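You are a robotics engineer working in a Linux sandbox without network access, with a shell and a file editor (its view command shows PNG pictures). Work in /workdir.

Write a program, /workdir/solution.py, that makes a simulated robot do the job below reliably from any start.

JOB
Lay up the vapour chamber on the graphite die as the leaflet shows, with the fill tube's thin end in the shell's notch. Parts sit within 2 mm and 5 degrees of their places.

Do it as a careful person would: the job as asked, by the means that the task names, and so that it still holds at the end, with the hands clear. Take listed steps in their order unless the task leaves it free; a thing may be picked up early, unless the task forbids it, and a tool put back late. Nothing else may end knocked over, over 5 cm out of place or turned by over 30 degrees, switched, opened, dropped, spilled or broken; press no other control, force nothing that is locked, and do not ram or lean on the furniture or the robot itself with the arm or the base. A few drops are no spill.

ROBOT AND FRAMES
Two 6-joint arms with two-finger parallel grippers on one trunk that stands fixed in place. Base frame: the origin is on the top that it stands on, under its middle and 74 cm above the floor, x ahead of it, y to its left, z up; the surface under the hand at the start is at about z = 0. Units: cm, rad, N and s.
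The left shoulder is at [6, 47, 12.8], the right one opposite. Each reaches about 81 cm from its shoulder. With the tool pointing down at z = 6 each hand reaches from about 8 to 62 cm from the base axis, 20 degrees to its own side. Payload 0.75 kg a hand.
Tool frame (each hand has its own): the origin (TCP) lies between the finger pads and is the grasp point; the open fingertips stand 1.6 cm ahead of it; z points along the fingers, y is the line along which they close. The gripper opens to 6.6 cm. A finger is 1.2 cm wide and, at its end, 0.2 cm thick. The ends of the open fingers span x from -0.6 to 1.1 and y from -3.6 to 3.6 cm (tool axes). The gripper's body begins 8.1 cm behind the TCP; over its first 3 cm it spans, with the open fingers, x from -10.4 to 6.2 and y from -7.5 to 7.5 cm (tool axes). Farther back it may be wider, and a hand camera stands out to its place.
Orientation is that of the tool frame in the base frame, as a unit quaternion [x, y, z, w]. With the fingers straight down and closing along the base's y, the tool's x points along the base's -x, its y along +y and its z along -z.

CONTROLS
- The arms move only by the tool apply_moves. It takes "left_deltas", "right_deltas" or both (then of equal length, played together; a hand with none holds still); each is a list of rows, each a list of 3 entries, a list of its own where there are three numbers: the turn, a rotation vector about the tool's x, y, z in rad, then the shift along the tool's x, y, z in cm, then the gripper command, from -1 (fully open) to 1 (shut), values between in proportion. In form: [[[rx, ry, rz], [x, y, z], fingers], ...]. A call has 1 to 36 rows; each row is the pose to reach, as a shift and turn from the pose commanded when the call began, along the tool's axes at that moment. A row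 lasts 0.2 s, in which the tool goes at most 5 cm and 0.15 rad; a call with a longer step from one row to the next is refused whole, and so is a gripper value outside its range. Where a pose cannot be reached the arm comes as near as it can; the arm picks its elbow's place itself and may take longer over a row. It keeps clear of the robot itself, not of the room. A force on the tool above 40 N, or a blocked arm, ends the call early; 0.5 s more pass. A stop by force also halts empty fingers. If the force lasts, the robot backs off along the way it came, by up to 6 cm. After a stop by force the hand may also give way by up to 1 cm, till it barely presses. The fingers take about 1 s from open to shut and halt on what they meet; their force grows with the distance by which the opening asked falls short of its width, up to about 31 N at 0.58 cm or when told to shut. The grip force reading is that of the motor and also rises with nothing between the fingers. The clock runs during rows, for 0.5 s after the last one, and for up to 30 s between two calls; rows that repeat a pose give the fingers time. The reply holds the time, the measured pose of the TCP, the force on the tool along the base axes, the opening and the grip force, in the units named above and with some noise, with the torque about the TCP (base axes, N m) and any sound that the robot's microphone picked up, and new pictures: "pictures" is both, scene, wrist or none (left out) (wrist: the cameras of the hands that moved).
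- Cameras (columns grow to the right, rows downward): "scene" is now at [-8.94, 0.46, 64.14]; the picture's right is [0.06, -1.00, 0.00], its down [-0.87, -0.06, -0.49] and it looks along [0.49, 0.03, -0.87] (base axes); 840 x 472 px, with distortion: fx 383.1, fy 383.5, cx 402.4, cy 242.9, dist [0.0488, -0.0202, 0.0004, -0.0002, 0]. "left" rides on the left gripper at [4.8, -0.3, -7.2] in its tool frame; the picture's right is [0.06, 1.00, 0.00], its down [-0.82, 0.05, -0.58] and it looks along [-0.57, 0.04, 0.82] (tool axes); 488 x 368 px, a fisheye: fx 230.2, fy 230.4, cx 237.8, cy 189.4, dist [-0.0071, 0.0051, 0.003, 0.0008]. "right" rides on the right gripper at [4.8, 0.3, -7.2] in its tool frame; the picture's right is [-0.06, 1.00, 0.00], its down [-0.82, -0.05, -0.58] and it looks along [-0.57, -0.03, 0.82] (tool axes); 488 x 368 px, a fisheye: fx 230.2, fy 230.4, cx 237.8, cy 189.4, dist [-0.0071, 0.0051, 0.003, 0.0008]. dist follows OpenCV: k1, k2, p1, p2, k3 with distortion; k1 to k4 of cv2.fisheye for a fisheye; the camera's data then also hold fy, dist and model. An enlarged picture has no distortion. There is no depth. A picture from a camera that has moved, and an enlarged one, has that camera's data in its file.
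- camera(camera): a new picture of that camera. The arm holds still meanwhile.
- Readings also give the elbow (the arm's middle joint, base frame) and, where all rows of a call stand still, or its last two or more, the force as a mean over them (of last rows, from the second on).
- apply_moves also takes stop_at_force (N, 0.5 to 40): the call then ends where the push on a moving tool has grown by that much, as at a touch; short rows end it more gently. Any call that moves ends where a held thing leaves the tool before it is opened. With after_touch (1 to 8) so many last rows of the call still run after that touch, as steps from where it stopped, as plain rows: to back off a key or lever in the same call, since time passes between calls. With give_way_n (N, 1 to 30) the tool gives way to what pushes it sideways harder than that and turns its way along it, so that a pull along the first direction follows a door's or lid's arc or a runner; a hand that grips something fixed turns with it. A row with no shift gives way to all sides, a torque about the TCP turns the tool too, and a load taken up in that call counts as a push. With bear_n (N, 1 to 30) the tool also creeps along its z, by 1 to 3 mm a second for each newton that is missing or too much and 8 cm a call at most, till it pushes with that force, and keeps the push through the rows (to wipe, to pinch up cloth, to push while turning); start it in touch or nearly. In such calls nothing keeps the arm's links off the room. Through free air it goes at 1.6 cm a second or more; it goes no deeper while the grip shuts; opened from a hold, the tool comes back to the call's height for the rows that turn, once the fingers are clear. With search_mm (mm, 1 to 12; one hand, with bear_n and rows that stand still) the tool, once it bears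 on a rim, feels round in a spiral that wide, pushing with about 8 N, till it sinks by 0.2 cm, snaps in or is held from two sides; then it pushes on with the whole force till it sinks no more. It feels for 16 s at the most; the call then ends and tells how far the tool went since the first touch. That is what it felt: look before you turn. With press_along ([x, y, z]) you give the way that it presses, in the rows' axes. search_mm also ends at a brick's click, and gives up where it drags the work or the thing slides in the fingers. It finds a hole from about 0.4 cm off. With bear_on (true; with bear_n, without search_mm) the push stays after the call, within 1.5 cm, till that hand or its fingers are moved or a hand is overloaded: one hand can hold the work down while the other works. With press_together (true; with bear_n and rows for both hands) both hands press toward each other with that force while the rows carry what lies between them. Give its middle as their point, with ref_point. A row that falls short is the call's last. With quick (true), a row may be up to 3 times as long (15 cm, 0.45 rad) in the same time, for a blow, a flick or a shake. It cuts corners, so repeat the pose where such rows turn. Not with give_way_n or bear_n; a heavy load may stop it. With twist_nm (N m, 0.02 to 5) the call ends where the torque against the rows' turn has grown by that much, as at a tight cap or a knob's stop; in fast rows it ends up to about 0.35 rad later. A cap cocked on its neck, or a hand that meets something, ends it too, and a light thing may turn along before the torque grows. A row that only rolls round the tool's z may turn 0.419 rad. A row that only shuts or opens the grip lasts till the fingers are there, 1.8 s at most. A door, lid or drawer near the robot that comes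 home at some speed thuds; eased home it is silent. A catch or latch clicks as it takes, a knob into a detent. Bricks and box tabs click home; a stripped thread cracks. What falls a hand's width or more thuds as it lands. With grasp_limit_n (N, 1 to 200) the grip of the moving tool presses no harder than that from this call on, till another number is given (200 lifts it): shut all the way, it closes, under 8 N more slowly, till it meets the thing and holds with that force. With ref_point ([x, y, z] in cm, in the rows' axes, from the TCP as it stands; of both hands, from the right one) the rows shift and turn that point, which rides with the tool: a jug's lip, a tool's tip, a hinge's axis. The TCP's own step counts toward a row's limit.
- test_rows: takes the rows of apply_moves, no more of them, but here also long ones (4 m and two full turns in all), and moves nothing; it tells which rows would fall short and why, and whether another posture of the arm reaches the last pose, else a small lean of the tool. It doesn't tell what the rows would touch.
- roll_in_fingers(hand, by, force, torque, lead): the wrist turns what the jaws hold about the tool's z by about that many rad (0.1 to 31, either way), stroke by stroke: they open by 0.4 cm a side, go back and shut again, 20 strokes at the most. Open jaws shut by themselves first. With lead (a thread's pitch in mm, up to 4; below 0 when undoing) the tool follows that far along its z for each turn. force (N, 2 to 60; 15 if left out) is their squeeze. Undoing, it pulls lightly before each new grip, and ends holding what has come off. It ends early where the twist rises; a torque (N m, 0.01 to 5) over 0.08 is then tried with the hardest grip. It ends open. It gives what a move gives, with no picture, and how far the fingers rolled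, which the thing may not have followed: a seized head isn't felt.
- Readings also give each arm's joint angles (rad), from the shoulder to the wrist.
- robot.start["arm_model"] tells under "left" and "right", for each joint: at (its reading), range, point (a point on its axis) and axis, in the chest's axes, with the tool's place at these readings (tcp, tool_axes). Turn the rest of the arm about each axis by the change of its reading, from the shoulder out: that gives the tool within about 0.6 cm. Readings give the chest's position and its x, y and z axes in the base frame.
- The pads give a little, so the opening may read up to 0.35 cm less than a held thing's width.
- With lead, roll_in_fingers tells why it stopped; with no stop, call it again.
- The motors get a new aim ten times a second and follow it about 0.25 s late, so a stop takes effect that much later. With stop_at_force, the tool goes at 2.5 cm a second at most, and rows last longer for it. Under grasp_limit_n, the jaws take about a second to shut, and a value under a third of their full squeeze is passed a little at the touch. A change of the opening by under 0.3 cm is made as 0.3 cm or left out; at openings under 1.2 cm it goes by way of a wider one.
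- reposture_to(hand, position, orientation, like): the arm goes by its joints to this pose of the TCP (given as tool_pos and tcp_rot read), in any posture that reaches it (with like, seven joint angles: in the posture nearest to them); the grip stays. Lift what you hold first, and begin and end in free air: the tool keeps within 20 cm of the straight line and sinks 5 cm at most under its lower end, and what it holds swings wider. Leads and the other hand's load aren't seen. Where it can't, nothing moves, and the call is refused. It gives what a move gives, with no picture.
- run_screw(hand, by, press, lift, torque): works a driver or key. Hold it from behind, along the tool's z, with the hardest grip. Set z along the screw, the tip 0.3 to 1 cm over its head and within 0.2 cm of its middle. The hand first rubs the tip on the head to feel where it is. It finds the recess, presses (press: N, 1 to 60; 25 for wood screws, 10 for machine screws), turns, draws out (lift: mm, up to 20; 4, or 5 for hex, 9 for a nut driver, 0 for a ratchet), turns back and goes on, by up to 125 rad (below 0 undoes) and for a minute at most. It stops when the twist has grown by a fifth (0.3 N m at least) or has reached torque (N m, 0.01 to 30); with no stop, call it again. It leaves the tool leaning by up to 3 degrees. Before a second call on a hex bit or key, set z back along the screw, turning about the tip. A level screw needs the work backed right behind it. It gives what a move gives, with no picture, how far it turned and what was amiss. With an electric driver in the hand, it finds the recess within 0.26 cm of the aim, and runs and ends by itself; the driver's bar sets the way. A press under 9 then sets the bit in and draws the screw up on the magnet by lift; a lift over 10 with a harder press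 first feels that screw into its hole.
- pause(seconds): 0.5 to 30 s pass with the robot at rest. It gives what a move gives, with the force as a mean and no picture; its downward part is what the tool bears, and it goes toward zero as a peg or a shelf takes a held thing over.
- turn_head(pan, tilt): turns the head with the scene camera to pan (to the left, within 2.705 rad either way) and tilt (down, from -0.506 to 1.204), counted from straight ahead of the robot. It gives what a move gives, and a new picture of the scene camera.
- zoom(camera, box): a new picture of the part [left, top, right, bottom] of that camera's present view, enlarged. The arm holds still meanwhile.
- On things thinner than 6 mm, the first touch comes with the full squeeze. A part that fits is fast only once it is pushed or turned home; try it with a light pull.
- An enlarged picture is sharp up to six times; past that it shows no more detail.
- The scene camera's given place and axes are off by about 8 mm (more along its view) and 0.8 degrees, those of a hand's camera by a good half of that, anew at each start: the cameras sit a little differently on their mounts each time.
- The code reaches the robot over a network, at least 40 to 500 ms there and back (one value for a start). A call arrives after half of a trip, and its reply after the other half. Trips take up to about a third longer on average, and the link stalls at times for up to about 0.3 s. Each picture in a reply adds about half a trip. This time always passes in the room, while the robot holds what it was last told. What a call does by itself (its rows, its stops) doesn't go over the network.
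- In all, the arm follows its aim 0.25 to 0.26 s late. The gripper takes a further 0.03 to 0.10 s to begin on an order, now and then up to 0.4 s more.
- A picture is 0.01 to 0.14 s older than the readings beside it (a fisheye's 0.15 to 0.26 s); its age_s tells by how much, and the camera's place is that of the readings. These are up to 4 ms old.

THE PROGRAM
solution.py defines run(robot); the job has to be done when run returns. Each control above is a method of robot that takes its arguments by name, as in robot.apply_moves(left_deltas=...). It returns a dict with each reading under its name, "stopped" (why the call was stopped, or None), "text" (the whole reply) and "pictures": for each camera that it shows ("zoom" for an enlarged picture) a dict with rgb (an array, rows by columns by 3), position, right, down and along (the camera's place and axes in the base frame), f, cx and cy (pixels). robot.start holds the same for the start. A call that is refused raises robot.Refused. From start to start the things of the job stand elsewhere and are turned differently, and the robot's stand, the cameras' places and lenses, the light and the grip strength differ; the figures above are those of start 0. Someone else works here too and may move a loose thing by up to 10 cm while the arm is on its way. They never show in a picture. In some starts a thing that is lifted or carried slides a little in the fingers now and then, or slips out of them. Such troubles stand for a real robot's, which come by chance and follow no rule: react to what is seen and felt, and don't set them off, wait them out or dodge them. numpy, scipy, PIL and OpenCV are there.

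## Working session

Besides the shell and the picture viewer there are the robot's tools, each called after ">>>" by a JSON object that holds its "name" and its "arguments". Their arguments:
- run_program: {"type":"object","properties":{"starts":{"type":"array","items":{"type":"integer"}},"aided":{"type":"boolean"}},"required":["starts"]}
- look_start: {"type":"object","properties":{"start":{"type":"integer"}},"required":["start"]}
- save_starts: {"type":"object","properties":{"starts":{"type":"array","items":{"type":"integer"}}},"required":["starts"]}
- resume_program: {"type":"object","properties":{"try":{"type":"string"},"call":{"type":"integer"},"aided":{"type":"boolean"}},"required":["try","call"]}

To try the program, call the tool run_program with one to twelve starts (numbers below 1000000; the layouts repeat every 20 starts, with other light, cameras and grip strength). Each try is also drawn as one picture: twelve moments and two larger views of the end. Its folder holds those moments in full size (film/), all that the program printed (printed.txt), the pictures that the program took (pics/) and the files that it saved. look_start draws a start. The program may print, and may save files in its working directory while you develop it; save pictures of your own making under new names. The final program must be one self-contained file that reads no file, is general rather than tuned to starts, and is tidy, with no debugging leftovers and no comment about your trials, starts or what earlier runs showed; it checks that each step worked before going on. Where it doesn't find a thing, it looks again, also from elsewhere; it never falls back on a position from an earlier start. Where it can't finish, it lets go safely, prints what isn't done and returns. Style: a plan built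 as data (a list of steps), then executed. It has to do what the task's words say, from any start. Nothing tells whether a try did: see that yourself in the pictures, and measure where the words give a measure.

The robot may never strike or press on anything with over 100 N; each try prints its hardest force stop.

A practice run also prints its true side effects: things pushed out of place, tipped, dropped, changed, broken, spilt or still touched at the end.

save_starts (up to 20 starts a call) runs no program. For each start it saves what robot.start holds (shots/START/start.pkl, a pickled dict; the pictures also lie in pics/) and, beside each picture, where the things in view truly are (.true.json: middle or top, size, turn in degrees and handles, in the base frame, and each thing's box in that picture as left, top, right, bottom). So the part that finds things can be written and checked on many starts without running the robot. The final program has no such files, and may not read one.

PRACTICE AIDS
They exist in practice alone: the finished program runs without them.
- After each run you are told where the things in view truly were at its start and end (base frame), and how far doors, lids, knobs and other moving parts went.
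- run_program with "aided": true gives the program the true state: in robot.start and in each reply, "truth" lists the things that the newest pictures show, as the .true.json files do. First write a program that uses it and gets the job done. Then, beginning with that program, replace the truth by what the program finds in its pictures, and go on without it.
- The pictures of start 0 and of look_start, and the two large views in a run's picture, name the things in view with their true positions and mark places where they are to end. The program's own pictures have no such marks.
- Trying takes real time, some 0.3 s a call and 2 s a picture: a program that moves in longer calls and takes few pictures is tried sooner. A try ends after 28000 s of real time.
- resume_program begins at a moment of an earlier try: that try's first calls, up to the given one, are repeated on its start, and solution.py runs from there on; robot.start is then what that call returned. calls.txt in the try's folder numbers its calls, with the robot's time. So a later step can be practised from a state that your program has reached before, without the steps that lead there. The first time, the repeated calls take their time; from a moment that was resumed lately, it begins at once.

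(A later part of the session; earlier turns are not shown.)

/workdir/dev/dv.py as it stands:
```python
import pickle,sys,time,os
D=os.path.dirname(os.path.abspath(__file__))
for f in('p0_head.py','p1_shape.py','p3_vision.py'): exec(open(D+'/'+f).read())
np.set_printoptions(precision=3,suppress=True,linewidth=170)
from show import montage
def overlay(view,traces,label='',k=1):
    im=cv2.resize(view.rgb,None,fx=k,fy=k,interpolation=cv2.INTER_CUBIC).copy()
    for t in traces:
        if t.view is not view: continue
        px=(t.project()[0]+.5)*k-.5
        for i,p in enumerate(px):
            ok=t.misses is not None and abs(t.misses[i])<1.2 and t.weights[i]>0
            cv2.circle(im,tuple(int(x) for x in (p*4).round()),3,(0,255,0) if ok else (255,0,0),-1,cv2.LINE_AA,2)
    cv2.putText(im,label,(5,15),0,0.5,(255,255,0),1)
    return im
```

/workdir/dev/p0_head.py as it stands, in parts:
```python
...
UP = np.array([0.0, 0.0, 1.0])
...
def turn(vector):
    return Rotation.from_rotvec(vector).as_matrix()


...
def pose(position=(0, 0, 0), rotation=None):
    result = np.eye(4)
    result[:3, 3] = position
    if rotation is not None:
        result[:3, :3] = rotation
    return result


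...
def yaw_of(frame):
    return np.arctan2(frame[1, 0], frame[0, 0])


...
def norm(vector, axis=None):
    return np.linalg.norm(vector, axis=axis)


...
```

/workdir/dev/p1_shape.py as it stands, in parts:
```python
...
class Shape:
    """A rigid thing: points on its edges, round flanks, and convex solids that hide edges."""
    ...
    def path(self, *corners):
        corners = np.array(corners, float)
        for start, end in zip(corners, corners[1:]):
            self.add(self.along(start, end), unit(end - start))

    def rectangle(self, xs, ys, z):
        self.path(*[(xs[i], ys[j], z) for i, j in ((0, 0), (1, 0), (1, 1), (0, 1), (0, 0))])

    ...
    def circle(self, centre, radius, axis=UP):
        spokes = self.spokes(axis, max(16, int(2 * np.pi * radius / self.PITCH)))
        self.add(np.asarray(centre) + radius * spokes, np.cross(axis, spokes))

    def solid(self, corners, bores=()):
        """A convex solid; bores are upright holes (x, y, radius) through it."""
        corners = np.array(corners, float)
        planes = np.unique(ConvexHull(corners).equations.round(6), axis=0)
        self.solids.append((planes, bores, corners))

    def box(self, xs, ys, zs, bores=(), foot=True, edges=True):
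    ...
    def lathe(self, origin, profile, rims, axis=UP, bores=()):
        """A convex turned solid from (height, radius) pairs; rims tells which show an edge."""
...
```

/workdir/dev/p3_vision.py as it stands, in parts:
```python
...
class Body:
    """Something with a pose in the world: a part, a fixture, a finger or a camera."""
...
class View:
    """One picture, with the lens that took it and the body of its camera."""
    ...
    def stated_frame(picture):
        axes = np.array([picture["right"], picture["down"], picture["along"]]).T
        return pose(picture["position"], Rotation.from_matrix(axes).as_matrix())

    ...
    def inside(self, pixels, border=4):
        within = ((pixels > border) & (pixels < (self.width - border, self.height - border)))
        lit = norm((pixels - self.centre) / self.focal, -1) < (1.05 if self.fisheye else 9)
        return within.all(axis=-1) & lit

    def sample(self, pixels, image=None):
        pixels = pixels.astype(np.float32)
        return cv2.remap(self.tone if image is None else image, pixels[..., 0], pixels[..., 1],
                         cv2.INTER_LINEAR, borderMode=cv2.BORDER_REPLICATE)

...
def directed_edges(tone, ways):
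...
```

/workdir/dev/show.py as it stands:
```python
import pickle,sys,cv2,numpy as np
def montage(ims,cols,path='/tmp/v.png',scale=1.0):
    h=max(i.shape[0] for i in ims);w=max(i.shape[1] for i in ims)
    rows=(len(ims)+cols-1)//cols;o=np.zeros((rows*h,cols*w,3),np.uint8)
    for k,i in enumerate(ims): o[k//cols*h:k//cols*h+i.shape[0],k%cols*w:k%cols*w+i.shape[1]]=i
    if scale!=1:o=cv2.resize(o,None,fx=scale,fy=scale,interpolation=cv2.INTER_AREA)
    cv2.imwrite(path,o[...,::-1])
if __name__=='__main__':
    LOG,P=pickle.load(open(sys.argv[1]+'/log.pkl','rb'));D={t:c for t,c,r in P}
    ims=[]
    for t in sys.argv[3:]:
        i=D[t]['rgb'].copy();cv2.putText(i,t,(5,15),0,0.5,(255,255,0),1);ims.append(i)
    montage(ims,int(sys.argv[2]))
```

View /tmp/v.png

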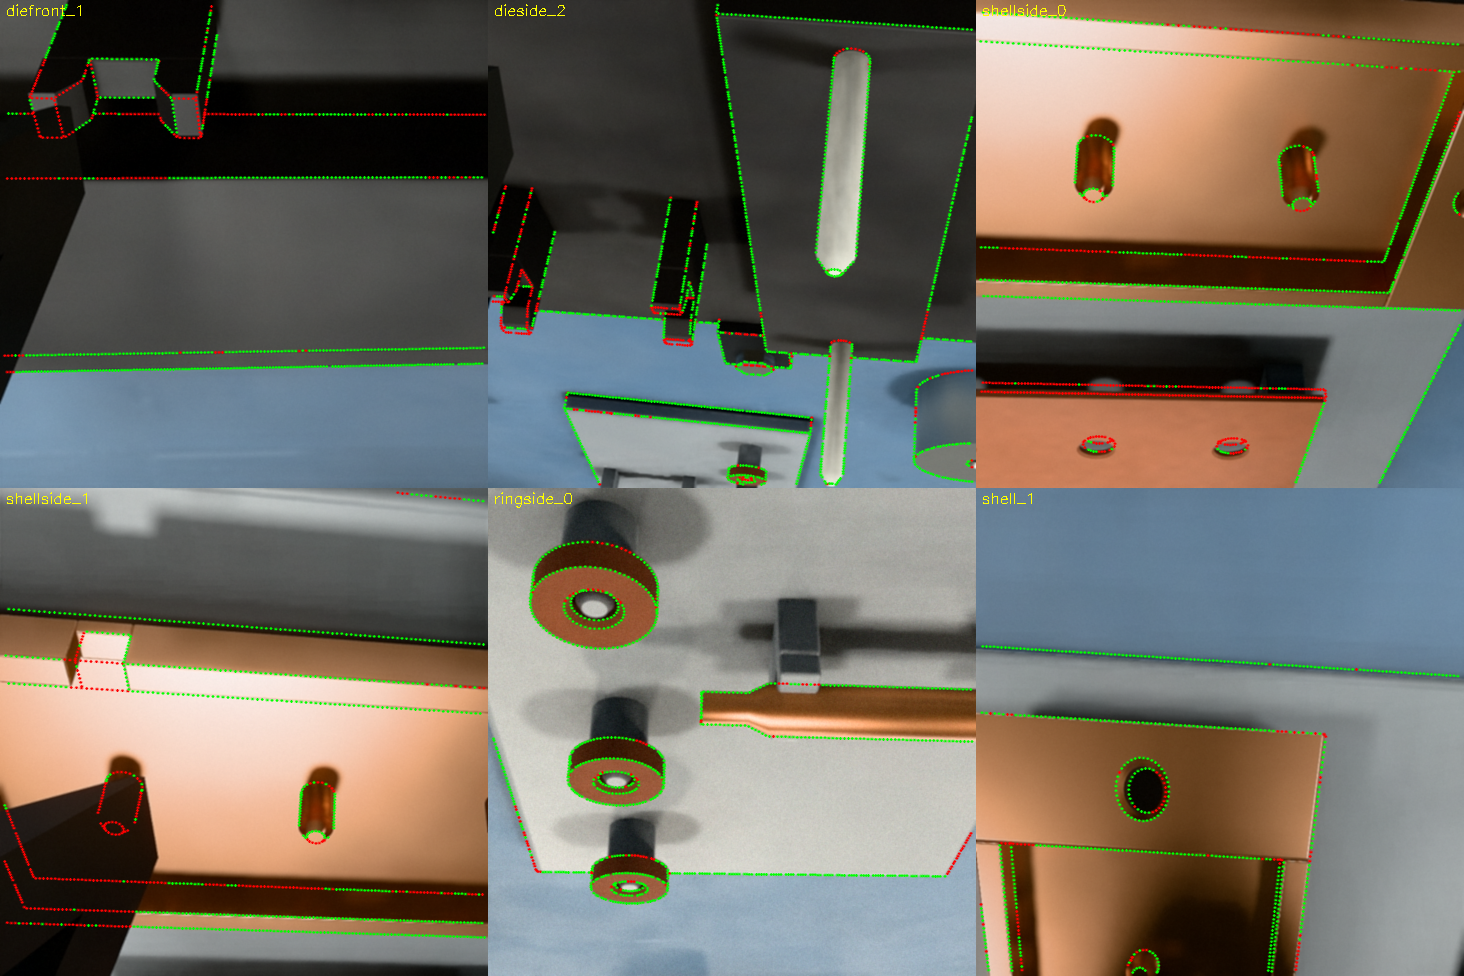

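```bash
cd /workdir/dev && cat > p2_parts.py <<'EOF'

# ---------------------------------------------------------------- the things of the job
# Frames: x along the length, z up from the underside. The die's origin lies on the bench between
# its pins, with the forks toward -y; the tube lies along y, about its axis, thin end toward +y.

PIN_X, POST_X, NOTCH_X = 5.4, 2.8, 2.6
DIE_TOP, BED_TOP, PIN_TOP, FORK_TOP = 1.6, 3.2, 6.62, 4.22
FLOOR, RIM, POST_TOP = 0.3, 0.95, 1.2
WICK_H, RING_H, SHEET_H, BLOCK_H, PEG_TOP, WEIGHT_H = 0.2, 0.4, 0.25, 1.6, 3.0, 2.6
TUBE_R, TUBE_Y, TUBE_Z = 0.4, -5.05, 3.8
RACK_TOP = 1.8
SIDES = (-1, 1)


def die_shape():
    shape = Shape()
    shape.box((-8.48, 8.48), (-9.18, 4.18), (0, DIE_TOP))
    shape.box((-6.2, 6.2), (-1.88, 1.88), (DIE_TOP, BED_TOP))
    for k in SIDES:
        shape.lathe((k * PIN_X, 0, 0), [(BED_TOP, 0.255), (PIN_TOP - 0.25, 0.255), (PIN_TOP, 0.1)],
                    rims=[0, 2])
        shape.box((k * 8.13, k * 10.5), (-3.48, -1.52), (DIE_TOP, 2.0), foot=False)
        shape.box((k * 8.5, k * 10.5), (-3.48, -1.52), (0, DIE_TOP), edges=False)
        shape.path(*[(k * 9.6 + 0.565 * np.sin(a), -2.5 + 0.565 * np.cos(a), 2.43)
                     for a in np.arange(7) * np.pi / 3])
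    saddle = TUBE_Z - TUBE_R
    prong = [(0.44, saddle), (0.44, 3.83), (0.7, FORK_TOP), (1.0, FORK_TOP), (1.0, saddle)]
    for ys in ((-3.9, -3.3), (-7.5, -6.9)):
        shape.box((NOTCH_X - 1, NOTCH_X + 1), ys, (DIE_TOP, saddle), edges=False)
        for k in SIDES:
            shape.solid([(NOTCH_X + k * x, y, z) for y in ys for x, z in prong])
            shape.rectangle((NOTCH_X + k * 0.7, NOTCH_X + k), ys, FORK_TOP)
            for y in ys:
                shape.path((NOTCH_X + k, y, DIE_TOP), (NOTCH_X + k, y, FORK_TOP))
    shape.box((NOTCH_X - 1, NOTCH_X + 1), (-8.55, -8.0), (DIE_TOP, 3.87), foot=False)
    return shape


def shell_shape():
    shape = Shape()
    length, width, cavity = (-6.2, 6.2), (-2.6, 2.6), ((-4.6, 4.6), (-2.2, 2.2))
    shape.box(cavity[0], width, (0, FLOOR), edges=False)
    for k in SIDES:
        shape.box((k * 4.6, k * 6.2), width, (0, RIM), [(k * PIN_X, 0, 0.4)], edges=False)
        shape.box(cavity[0], (k * 2.2, k * 2.6), (0, RIM), edges=False)
        shape.circle((k * PIN_X, 0, RIM), 0.395)
        shape.circle((k * PIN_X, 0, RIM - 0.1), 0.3)
        x = NOTCH_X + k * 0.3
        shape.path((x, -2.2, RIM), (x, -2.6, RIM), (x, -2.6, 0.35), (NOTCH_X, -2.6, 0.35))
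        for y in width:
            shape.path((k * 6.2, y, 0), (k * 6.2, y, RIM))
    for z in (0, RIM):
        shape.rectangle(length, width, z)
    for z in (FLOOR, RIM):
        shape.rectangle(*cavity, z)
    for k in (-1, 0, 1):
        shape.lathe((k * POST_X, 0, 0), [(FLOOR, 0.25), (POST_TOP - 0.18, 0.25), (POST_TOP, 0.13)],
                    rims=[0, 2])
    return shape


def plate_shape(length, width, height, holes, chamfer=0.0):
    shape = Shape()
    shape.box((-length / 2, length / 2), (-width / 2, width / 2), (0, height),
              [(x, 0, radius + chamfer) for x, radius in holes])
    for x, radius in holes:
        shape.circle((x, 0, height), radius + chamfer)
        shape.circle((x, 0, height - chamfer if chamfer else 0), radius)
    return shape


def block_shape():
    shape = plate_shape(12.8, 4.6, BLOCK_H, [(k * PIN_X, 0.3) for k in SIDES], 0.1)
    shape.lathe((0, 0, 0), [(BLOCK_H, 0.4), (PEG_TOP - 0.3, 0.4), (PEG_TOP, 0.2)], rims=[0, 2])
    return shape


def ring_shape(radius, height, bore, chamfer):
    shape = Shape()
    shape.lathe((0, 0, 0), [(0, radius), (height, radius)], [0, 1], bores=[(0, 0, bore + chamfer)])
    shape.circle((0, 0, height), bore + chamfer)
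    shape.circle((0, 0, height - chamfer), bore)
    return shape


def tube_shape():
    shape = Shape()
    shape.lathe((0, 0, 0), [(-2.85, TUBE_R), (1.8, TUBE_R), (2.15, 0.245)], [0], axis=(0, 1, 0))
    shape.lathe((0, 0, 0), [(2.15, 0.245), (2.85, 0.245)], [1], axis=(0, 1, 0))
    return shape


def jaws_shape(opening):
    """Both fingers, in the tool's axes about the middle between the fingertips."""
    shape = Shape(halo=0.06)

    def corner(side, front, outer, up):
        x = 0.5 + 0.193 * up if front else -0.5 - 0.368 * up
        y = opening / 2 - 0.008 + (0.167 + 0.463 * up if outer else 0.107 * up)
        return x, side * y, -up

    for side in SIDES:
        shape.solid([corner(side, f, o, up) for f in (0, 1) for o in (0, 1) for up in (0, 5)])
        shape.path(corner(side, 1, 1, 3), corner(side, 1, 1, 0), corner(side, 1, 0, 0),
                   corner(side, 0, 0, 0), corner(side, 0, 0, 3))
        shape.path(corner(side, 1, 0, 0), corner(side, 1, 0, 3))
        shape.solid([(x, side * (opening / 2 + y), z) for x in (-3.2, 2.6) for y in (0.4, 2.7)
                     for z in (-5, -9.7)])
    return shape


class Kind:
    """How a sort of thing looks, and how it is held.

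    size is its footprint, top the height of its upper face, rest its height at the start, period
    its symmetry about z (0: round), tips the height at which the fingertips take it.
    """

    def __init__(self, shape, colour, size, top, rest=0.0, period=np.pi, tips=0.0, squeeze=0,
                 mass=0.0):
        self.shape, self.colour, self.size, self.top = shape, colour, np.array(size), top
        self.rest, self.period, self.tips, self.squeeze = rest, period, tips, squeeze
        self.mass, self.width = mass, min(size)


POSTS = [k * POST_X for k in (-1, 0, 1)]
KINDS = {
    "die": Kind(die_shape(), "dark", (17, 13.4), DIE_TOP, period=2 * np.pi),
    "ribbed board": Kind(plate_shape(14.38, 24.96, 0.68, []), "plain", (14.4, 25), 0.68),
    "pegged board": Kind(plate_shape(14, 9.96, 0.6, []), "plain", (14, 10), 0.6),
    "shell": Kind(shell_shape(), "copper", (12.4, 5.2), RIM, RACK_TOP, 2 * np.pi, 0.1, 25, 0.3),
    "sheet": Kind(plate_shape(12.4, 5.2, SHEET_H, [(x, 0.345) for x in POSTS]
                              + [(k * PIN_X, 0.3) for k in SIDES]),
                  "copper", (12.4, 5.2), SHEET_H, RACK_TOP, np.pi, -0.25, 12, 0.14),
    "wick": Kind(plate_shape(8.9, 4.0, WICK_H, [(x, 0.33) for x in POSTS]),
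                 "copper", (8.9, 4.0), WICK_H, RACK_TOP, np.pi, -0.1, 8, 0.03),
    "block": Kind(block_shape(), "dark", (12.8, 4.6), BLOCK_H, 0, np.pi, 0.5, 25, 0.17),
    "weight": Kind(ring_shape(2.5, WEIGHT_H, 0.455, 0.15), "metal", (5, 5), WEIGHT_H, 0, 0, 0.9,
                   30, 0.39),
    "tube": Kind(tube_shape(), "copper", (0.8, 5.7), 0, RACK_TOP + TUBE_R, 2 * np.pi, -0.35, 10),
    "ring": Kind(ring_shape(0.795, RING_H, 0.3, 0.08), "copper", (1.6, 1.6), RING_H, RACK_TOP, 0,
                 -0.03, 8),
}

EOF
cat > p4_detect.py <<'EOF'

# ---------------------------------------------------------------- finding things

def colour_maps(rgb, bench):
    """How much each pixel looks like each material, given the colour of the blue bench."""
    light = np.log(rgb.astype(np.float32) + 12) - np.log(bench + 12).astype(np.float32)
    warmth, brightness = light[..., 0] - light[..., 2], light[..., 1]

    def ramp(value, low, high):
        return ((value - low) / (high - low)).clip(0, 1)

    copper, plain = ramp(warmth, 0.65, 0.95), ramp(warmth, 0.12, 0.32)
    dark = ramp(brightness, -0.25, -0.55) * plain * (1 - copper)
    return {"copper": copper, "plain": plain, "dark": dark, "metal": plain * (1 - copper)}


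def bench_colour(view):
    """The median colour of the bench in front of the robot."""
    grid = np.stack(np.meshgrid(np.arange(0, 45.0), np.arange(-35, 35.0), [0.0]), -1)[:, :, 0]
    colours = view.sample(view.pixels(grid), view.rgb).reshape(-1, 3).astype(float)
    blueness = (colours[:, 2] + 12) / (colours[:, 0] + 12)
    return np.median(colours[blueness >= np.median(blueness)], axis=0)


def footprint(kind, growth, count=24):
    """Points round a thing's footprint grown by growth, and their outward normals' angles."""
    angles = np.arange(count) * 2 * np.pi / count
    if not kind.period:
        return (kind.size / 2 + growth) * np.c_[np.cos(angles), np.sin(angles)], angles
    half, points, angles = kind.size / 2 + growth, [], []
    for axis in (0, 1):
        number = max(2, round(count / 2 * half[1 - axis] / half.sum()))
        for side in SIDES:
            for share in np.linspace(-0.85, 0.85, number):
                points.append(np.roll([side * half[axis], share * half[1 - axis]], axis))
                angles.append(axis * np.pi / 2)
    return np.array(points), np.array(angles)


def candidates(view, kind, height, bench, area, cell=0.2, most=6):
    """Likely level poses of a thing at this height, best first, from a top view of the area."""
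    xs, ys = (np.arange(low, high, cell) for low, high in area)
    grid = np.stack(np.meshgrid(xs, ys, [height + kind.top]), -1)[:, :, 0]
    pixels = view.pixels(grid)
    seen = view.inside(pixels, 1).astype(np.float32)
    colour = colour_maps(view.sample(pixels, view.rgb), bench)[kind.colour]
    edges = directed_edges(view.sample(pixels), View.WAYS) * seen
    slack = 3 if kind.size.max() > 10 else 1
    edges = [cv2.blur(cv2.dilate(m, np.ones((slack, slack))), (3, 3)) for m in edges]
    rim = int(norm(kind.size) / 2 / cell) + int(1 / cell) + 2
    colour, *edges = (np.pad(m, rim) for m in [colour * seen, *edges])
    outline, normals = footprint(kind, 0, 40)
    inner = footprint(kind, -min(0.7, kind.width / 4))[0]
    outer = footprint(kind, 0.6)[0]
    best, best_yaw = np.full(seen.shape, -9, np.float32), np.zeros(seen.shape)
    turns = int(np.clip(6 * kind.size.max(), 30, 90)) if kind.period else 1
    for yaw in np.arange(turns) * np.pi / turns:
        def mean(maps, points):
            total = np.zeros(seen.shape, np.float32)
            shifts = np.round(points @ turn(UP * yaw)[:2, :2].T / cell).astype(int) + rim
            for image, (u, v) in zip(maps, shifts):
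                total += image[v:v + len(ys), u:u + len(xs)]
            return total / len(points)

        ways = np.round((normals + yaw) / np.pi * View.WAYS).astype(int) % View.WAYS
        score = (mean([edges[way] for way in ways], outline)
                 + 0.4 * (mean([colour] * len(inner), inner) - mean([colour] * len(outer), outer)))
        best_yaw[score > best] = yaw
        best = np.maximum(best, score)
    found = []
    for _ in range(most):
        v, u = np.unravel_index(best.argmax(), best.shape)
        centre = np.array([xs[u], ys[v], height])
        found.append((float(best[v, u]), pose(centre, turn(UP * best_yaw[v, u]))))
        cv2.circle(best, (int(u), int(v)), int(max(1.5, kind.width / 2) / cell), -9, -1)
    return found

EOF
sed -i "s/for f in('p0_head.py','p1_shape.py','p3_vision.py')/for f in sorted(x for x in os.listdir(D) if x[0]=='p' and x[1].isdigit())/" dv.py
cat > t1.py <<'EOF'
from dv import *
import json
N={'shell':'milled shell','wick':'holed wick','ring':'sintered ring','tube':'fill tube','sheet':'closing sheet','block':'pressure block','weight':'ring weight','ribbed board':'ribbed board','pegged board':'pegged board'}
for s in range(int(sys.argv[1]),int(sys.argv[2])):
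    d=pickle.load(open(f'../shots/{s}/start.pkl','rb'));T=json.load(open(f'../shots/{s}/pics/000_scene.true.json'))['things']
    c=d['pictures']['scene'];v=View(c,Body('c',None,View.stated_frame(c)));b=bench_colour(v);o=[];t0=time.time()
    for n,k in KINDS.items():
        C=candidates(v,k,k.rest,b,((-12,66),(-56,56)))
        if n=='die': o.append('die %s %.0f %.2f/%.2f'%(C[0][1][:2,3].round(1),np.degrees(yaw_of(C[0][1])),C[0][0],C[1][0]));continue
        tr=[np.array(t['centre'][:2]) for t in T if t['name']==N[n]]
        ok=[any(norm(f[:2,3]-p)<2.5 for p in tr) for sc,f in C]
        o.append('%s:%s %.2f/%.2f'%(n[:4],''.join('x' if x else '.' for x in ok).rstrip('.'),min([sc for (sc,f),x in zip(C,ok) if x]+[9]),max(sc for (sc,f),x in zip(C,ok) if not x)))
    print(s,' '.join(o),'%.0fs'%(time.time()-t0))
EOF
export OMP_NUM_THREADS=1 OPENBLAS_NUM_THREADS=1; python3 t1.py 0 10 > /tmp/a.txt & python3 t1.py 10 20 > /tmp/b.txt; wait; cat /tmp/a.txt /tmp/b.txt
```

```text
0 die [21.8  5.2] 92 0.83/0.60 ribb:x 0.95/0.64 pegg:x 0.91/0.77 shel:x 0.98/0.93 shee:.x 0.93/0.98 wick:x...x 0.58/0.65 bloc:x 0.86/0.67 weig:x 0.96/0.55 tube:x 0.72/0.69 ring:xxx 0.71/0.50 3s
1 die [32.4  5.2] 90 0.72/0.51 ribb:x 0.84/0.62 pegg:x 0.76/0.70 shel:.x..x 0.54/0.93 shee:x...x 0.55/0.88 wick:x...x 0.52/0.54 bloc:x 0.72/0.71 weig:x 0.70/0.53 tube: 9.00/0.63 ring:xxx 0.59/0.44 3s
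2 die [25.4  1.4] 90 0.77/0.59 ribb:x 0.89/0.63 pegg:x 0.81/0.75 shel:x..x 0.64/0.95 shee:.x...x 0.59/0.97 wick:x 0.84/0.62 bloc:.x 0.66/0.95 weig:x 0.85/0.57 tube: 9.00/0.69 ring:xxx 0.68/0.52 3s
3 die [26.8 10. ] 90 0.85/0.60 ribb:x 0.93/0.64 pegg:x 0.95/0.79 shel:.x 0.96/0.99 shee:x 0.99/0.95 wick:xx 0.58/0.57 bloc:x 0.88/0.69 weig:x 0.99/0.54 tube:xx.x 0.65/0.65 ring:xxx 0.82/0.58 3s
4 die [38.2  0.8] 90 0.68/0.62 ribb:x 0.93/0.64 pegg:x 0.89/0.78 shel:.x 0.95/0.96 shee:x....x 0.61/0.94 wick:x..x 0.57/0.60 bloc: 9.00/0.86 weig:x 0.71/0.52 tube: 9.00/0.80 ring:xxx 0.81/0.50 3s
5 die [28.2  1. ] 90 0.68/0.57 ribb:x 0.92/0.65 pegg:x 0.91/0.77 shel:x..x 0.61/0.96 shee:.x 0.96/0.96 wick:x.x 0.56/0.59 bloc:xx 0.65/0.65 weig:x 0.95/0.54 tube: 9.00/0.69 ring:xxx 0.66/0.48 3s
6 die [21.8  0.4] 90 0.81/0.54 ribb:x 0.83/0.62 pegg:x 0.86/0.76 shel:.x 0.90/0.94 shee:x 0.94/0.90 wick:x...x 0.53/0.57 bloc:x 0.81/0.66 weig:x 0.72/0.57 tube: 9.00/0.70 ring:xxx 0.76/0.48 3s
7 die [24.4 -4.6] 90 0.74/0.58 ribb:x 0.92/0.63 pegg:x 0.89/0.71 shel:x..x 0.62/0.88 shee:.x...x 0.59/0.96 wick:x..x 0.54/0.57 bloc: 9.00/0.93 weig: 9.00/0.91 tube: 9.00/0.71 ring:xxx 0.71/0.55 3s
8 die [28.8  0.2] 90 0.73/0.60 ribb:x 0.85/0.71 pegg:x 0.91/0.73 shel:x 0.91/0.89 shee:.x 0.89/0.91 wick:x...x 0.52/0.54 bloc:x 0.84/0.64 weig:x 0.89/0.57 tube: 9.00/0.64 ring:xxx 0.69/0.47 3s
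9 die [38.   9.6] 90 0.62/0.52 ribb:x 0.86/0.58 pegg:x 0.86/0.73 shel:.x 0.93/0.96 shee:x 0.96/0.93 wick:xxx 0.55/0.53 bloc:x 0.73/0.68 weig:x 0.81/0.53 tube: 9.00/0.72 ring:xxx 0.69/0.55 3s
10 die [29.2  0. ] 90 0.59/0.52 ribb:x 0.88/0.65 pegg:x 0.79/0.74 shel:.xx 0.66/0.92 shee:x...x 0.64/0.91 wick:x...x 0.54/0.58 bloc:x..x 0.66/0.67 weig:x 0.83/0.54 tube: 9.00/0.68 ring:xxx.x 0.47/0.47 3s
11 die [17.2  0.4] 90 0.80/0.55 ribb:x 0.89/0.64 pegg:x 0.84/0.74 shel:x..x 0.70/0.92 shee:.x..x 0.60/1.00 wick:x..x 0.56/0.58 bloc:x.x 0.62/0.62 weig:x 0.91/0.51 tube: 9.00/0.65 ring:xxx 0.64/0.49 3s
12 die [22.4 -3.4] 90 0.78/0.55 ribb:x 0.87/0.65 pegg:x 0.87/0.74 shel:.x.x 0.60/0.97 shee:x 0.96/0.92 wick:x 0.82/0.61 bloc:x...x 0.62/0.66 weig:x 0.93/0.52 tube: 9.00/0.80 ring:xxx 0.75/0.60 3s
13 die [27.4 -0.4] 90 0.81/0.57 ribb:x 0.89/0.65 pegg:x 0.87/0.75 shel:x....x 0.56/0.90 shee:.x 0.90/0.92 wick:x...x 0.53/0.56 bloc:x 0.82/0.65 weig:x 0.91/0.55 tube:.....x 0.61/0.67 ring:xxx 0.75/0.49 3s
14 die [27.8  0.8] 90 0.84/0.57 ribb:x 0.91/0.64 pegg:x 0.91/0.76 shel:x.x 0.64/0.92 shee:.x..x 0.60/0.93 wick:x 0.83/0.58 bloc:xx 0.73/0.71 weig:x 0.97/0.57 tube: 9.00/0.70 ring:xxx 0.78/0.53 3s
15 die [28.6  0.2] 90 0.77/0.51 ribb:x 0.86/0.66 pegg:x 0.85/0.71 shel:x 0.94/0.92 shee:.x 0.92/0.93 wick:x 0.79/0.63 bloc:x 0.82/0.65 weig:x 0.77/0.54 tube:..x 0.77/0.82 ring:xxx 0.78/0.56 3s
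16 die [36.6  1. ] 90 0.88/0.55 ribb:x 0.97/0.65 pegg:x 0.88/0.79 shel:x....x 0.60/0.95 shee:.x.x 0.63/1.00 wick:x.x 0.57/0.57 bloc:x 0.96/0.79 weig:x 0.75/0.56 tube: 9.00/0.76 ring:xxx 0.71/0.66 3s
17 die [ 27.2 -10. ] 90 0.61/0.56 ribb:x 0.92/0.64 pegg:x 0.85/0.77 shel:x 0.94/0.91 shee:.x 0.92/0.93 wick:xx.x 0.54/0.55 bloc:x..x 0.69/0.78 weig:x 0.82/0.55 tube: 9.00/0.70 ring:xxx 0.70/0.52 3s
18 die [21.6 -4.8] 90 0.83/0.51 ribb:x 0.80/0.63 pegg:x 0.81/0.69 shel:x 0.92/0.88 shee:.x 0.88/0.92 wick:x..x 0.50/0.54 bloc:x..x 0.66/0.66 weig:x 0.97/0.56 tube: 9.00/0.67 ring:xxx 0.65/0.54 3s
19 die [31.8 -6.2] 90 0.67/0.53 ribb:x 0.88/0.63 pegg:x 0.91/0.72 shel:x....x 0.57/0.89 shee:.x 0.89/0.92 wick:x...x 0.52/0.55 bloc:x 0.88/0.69 weig:x 0.87/0.58 tube: 9.00/0.77 ring:xxx 0.71/0.46 3s
```

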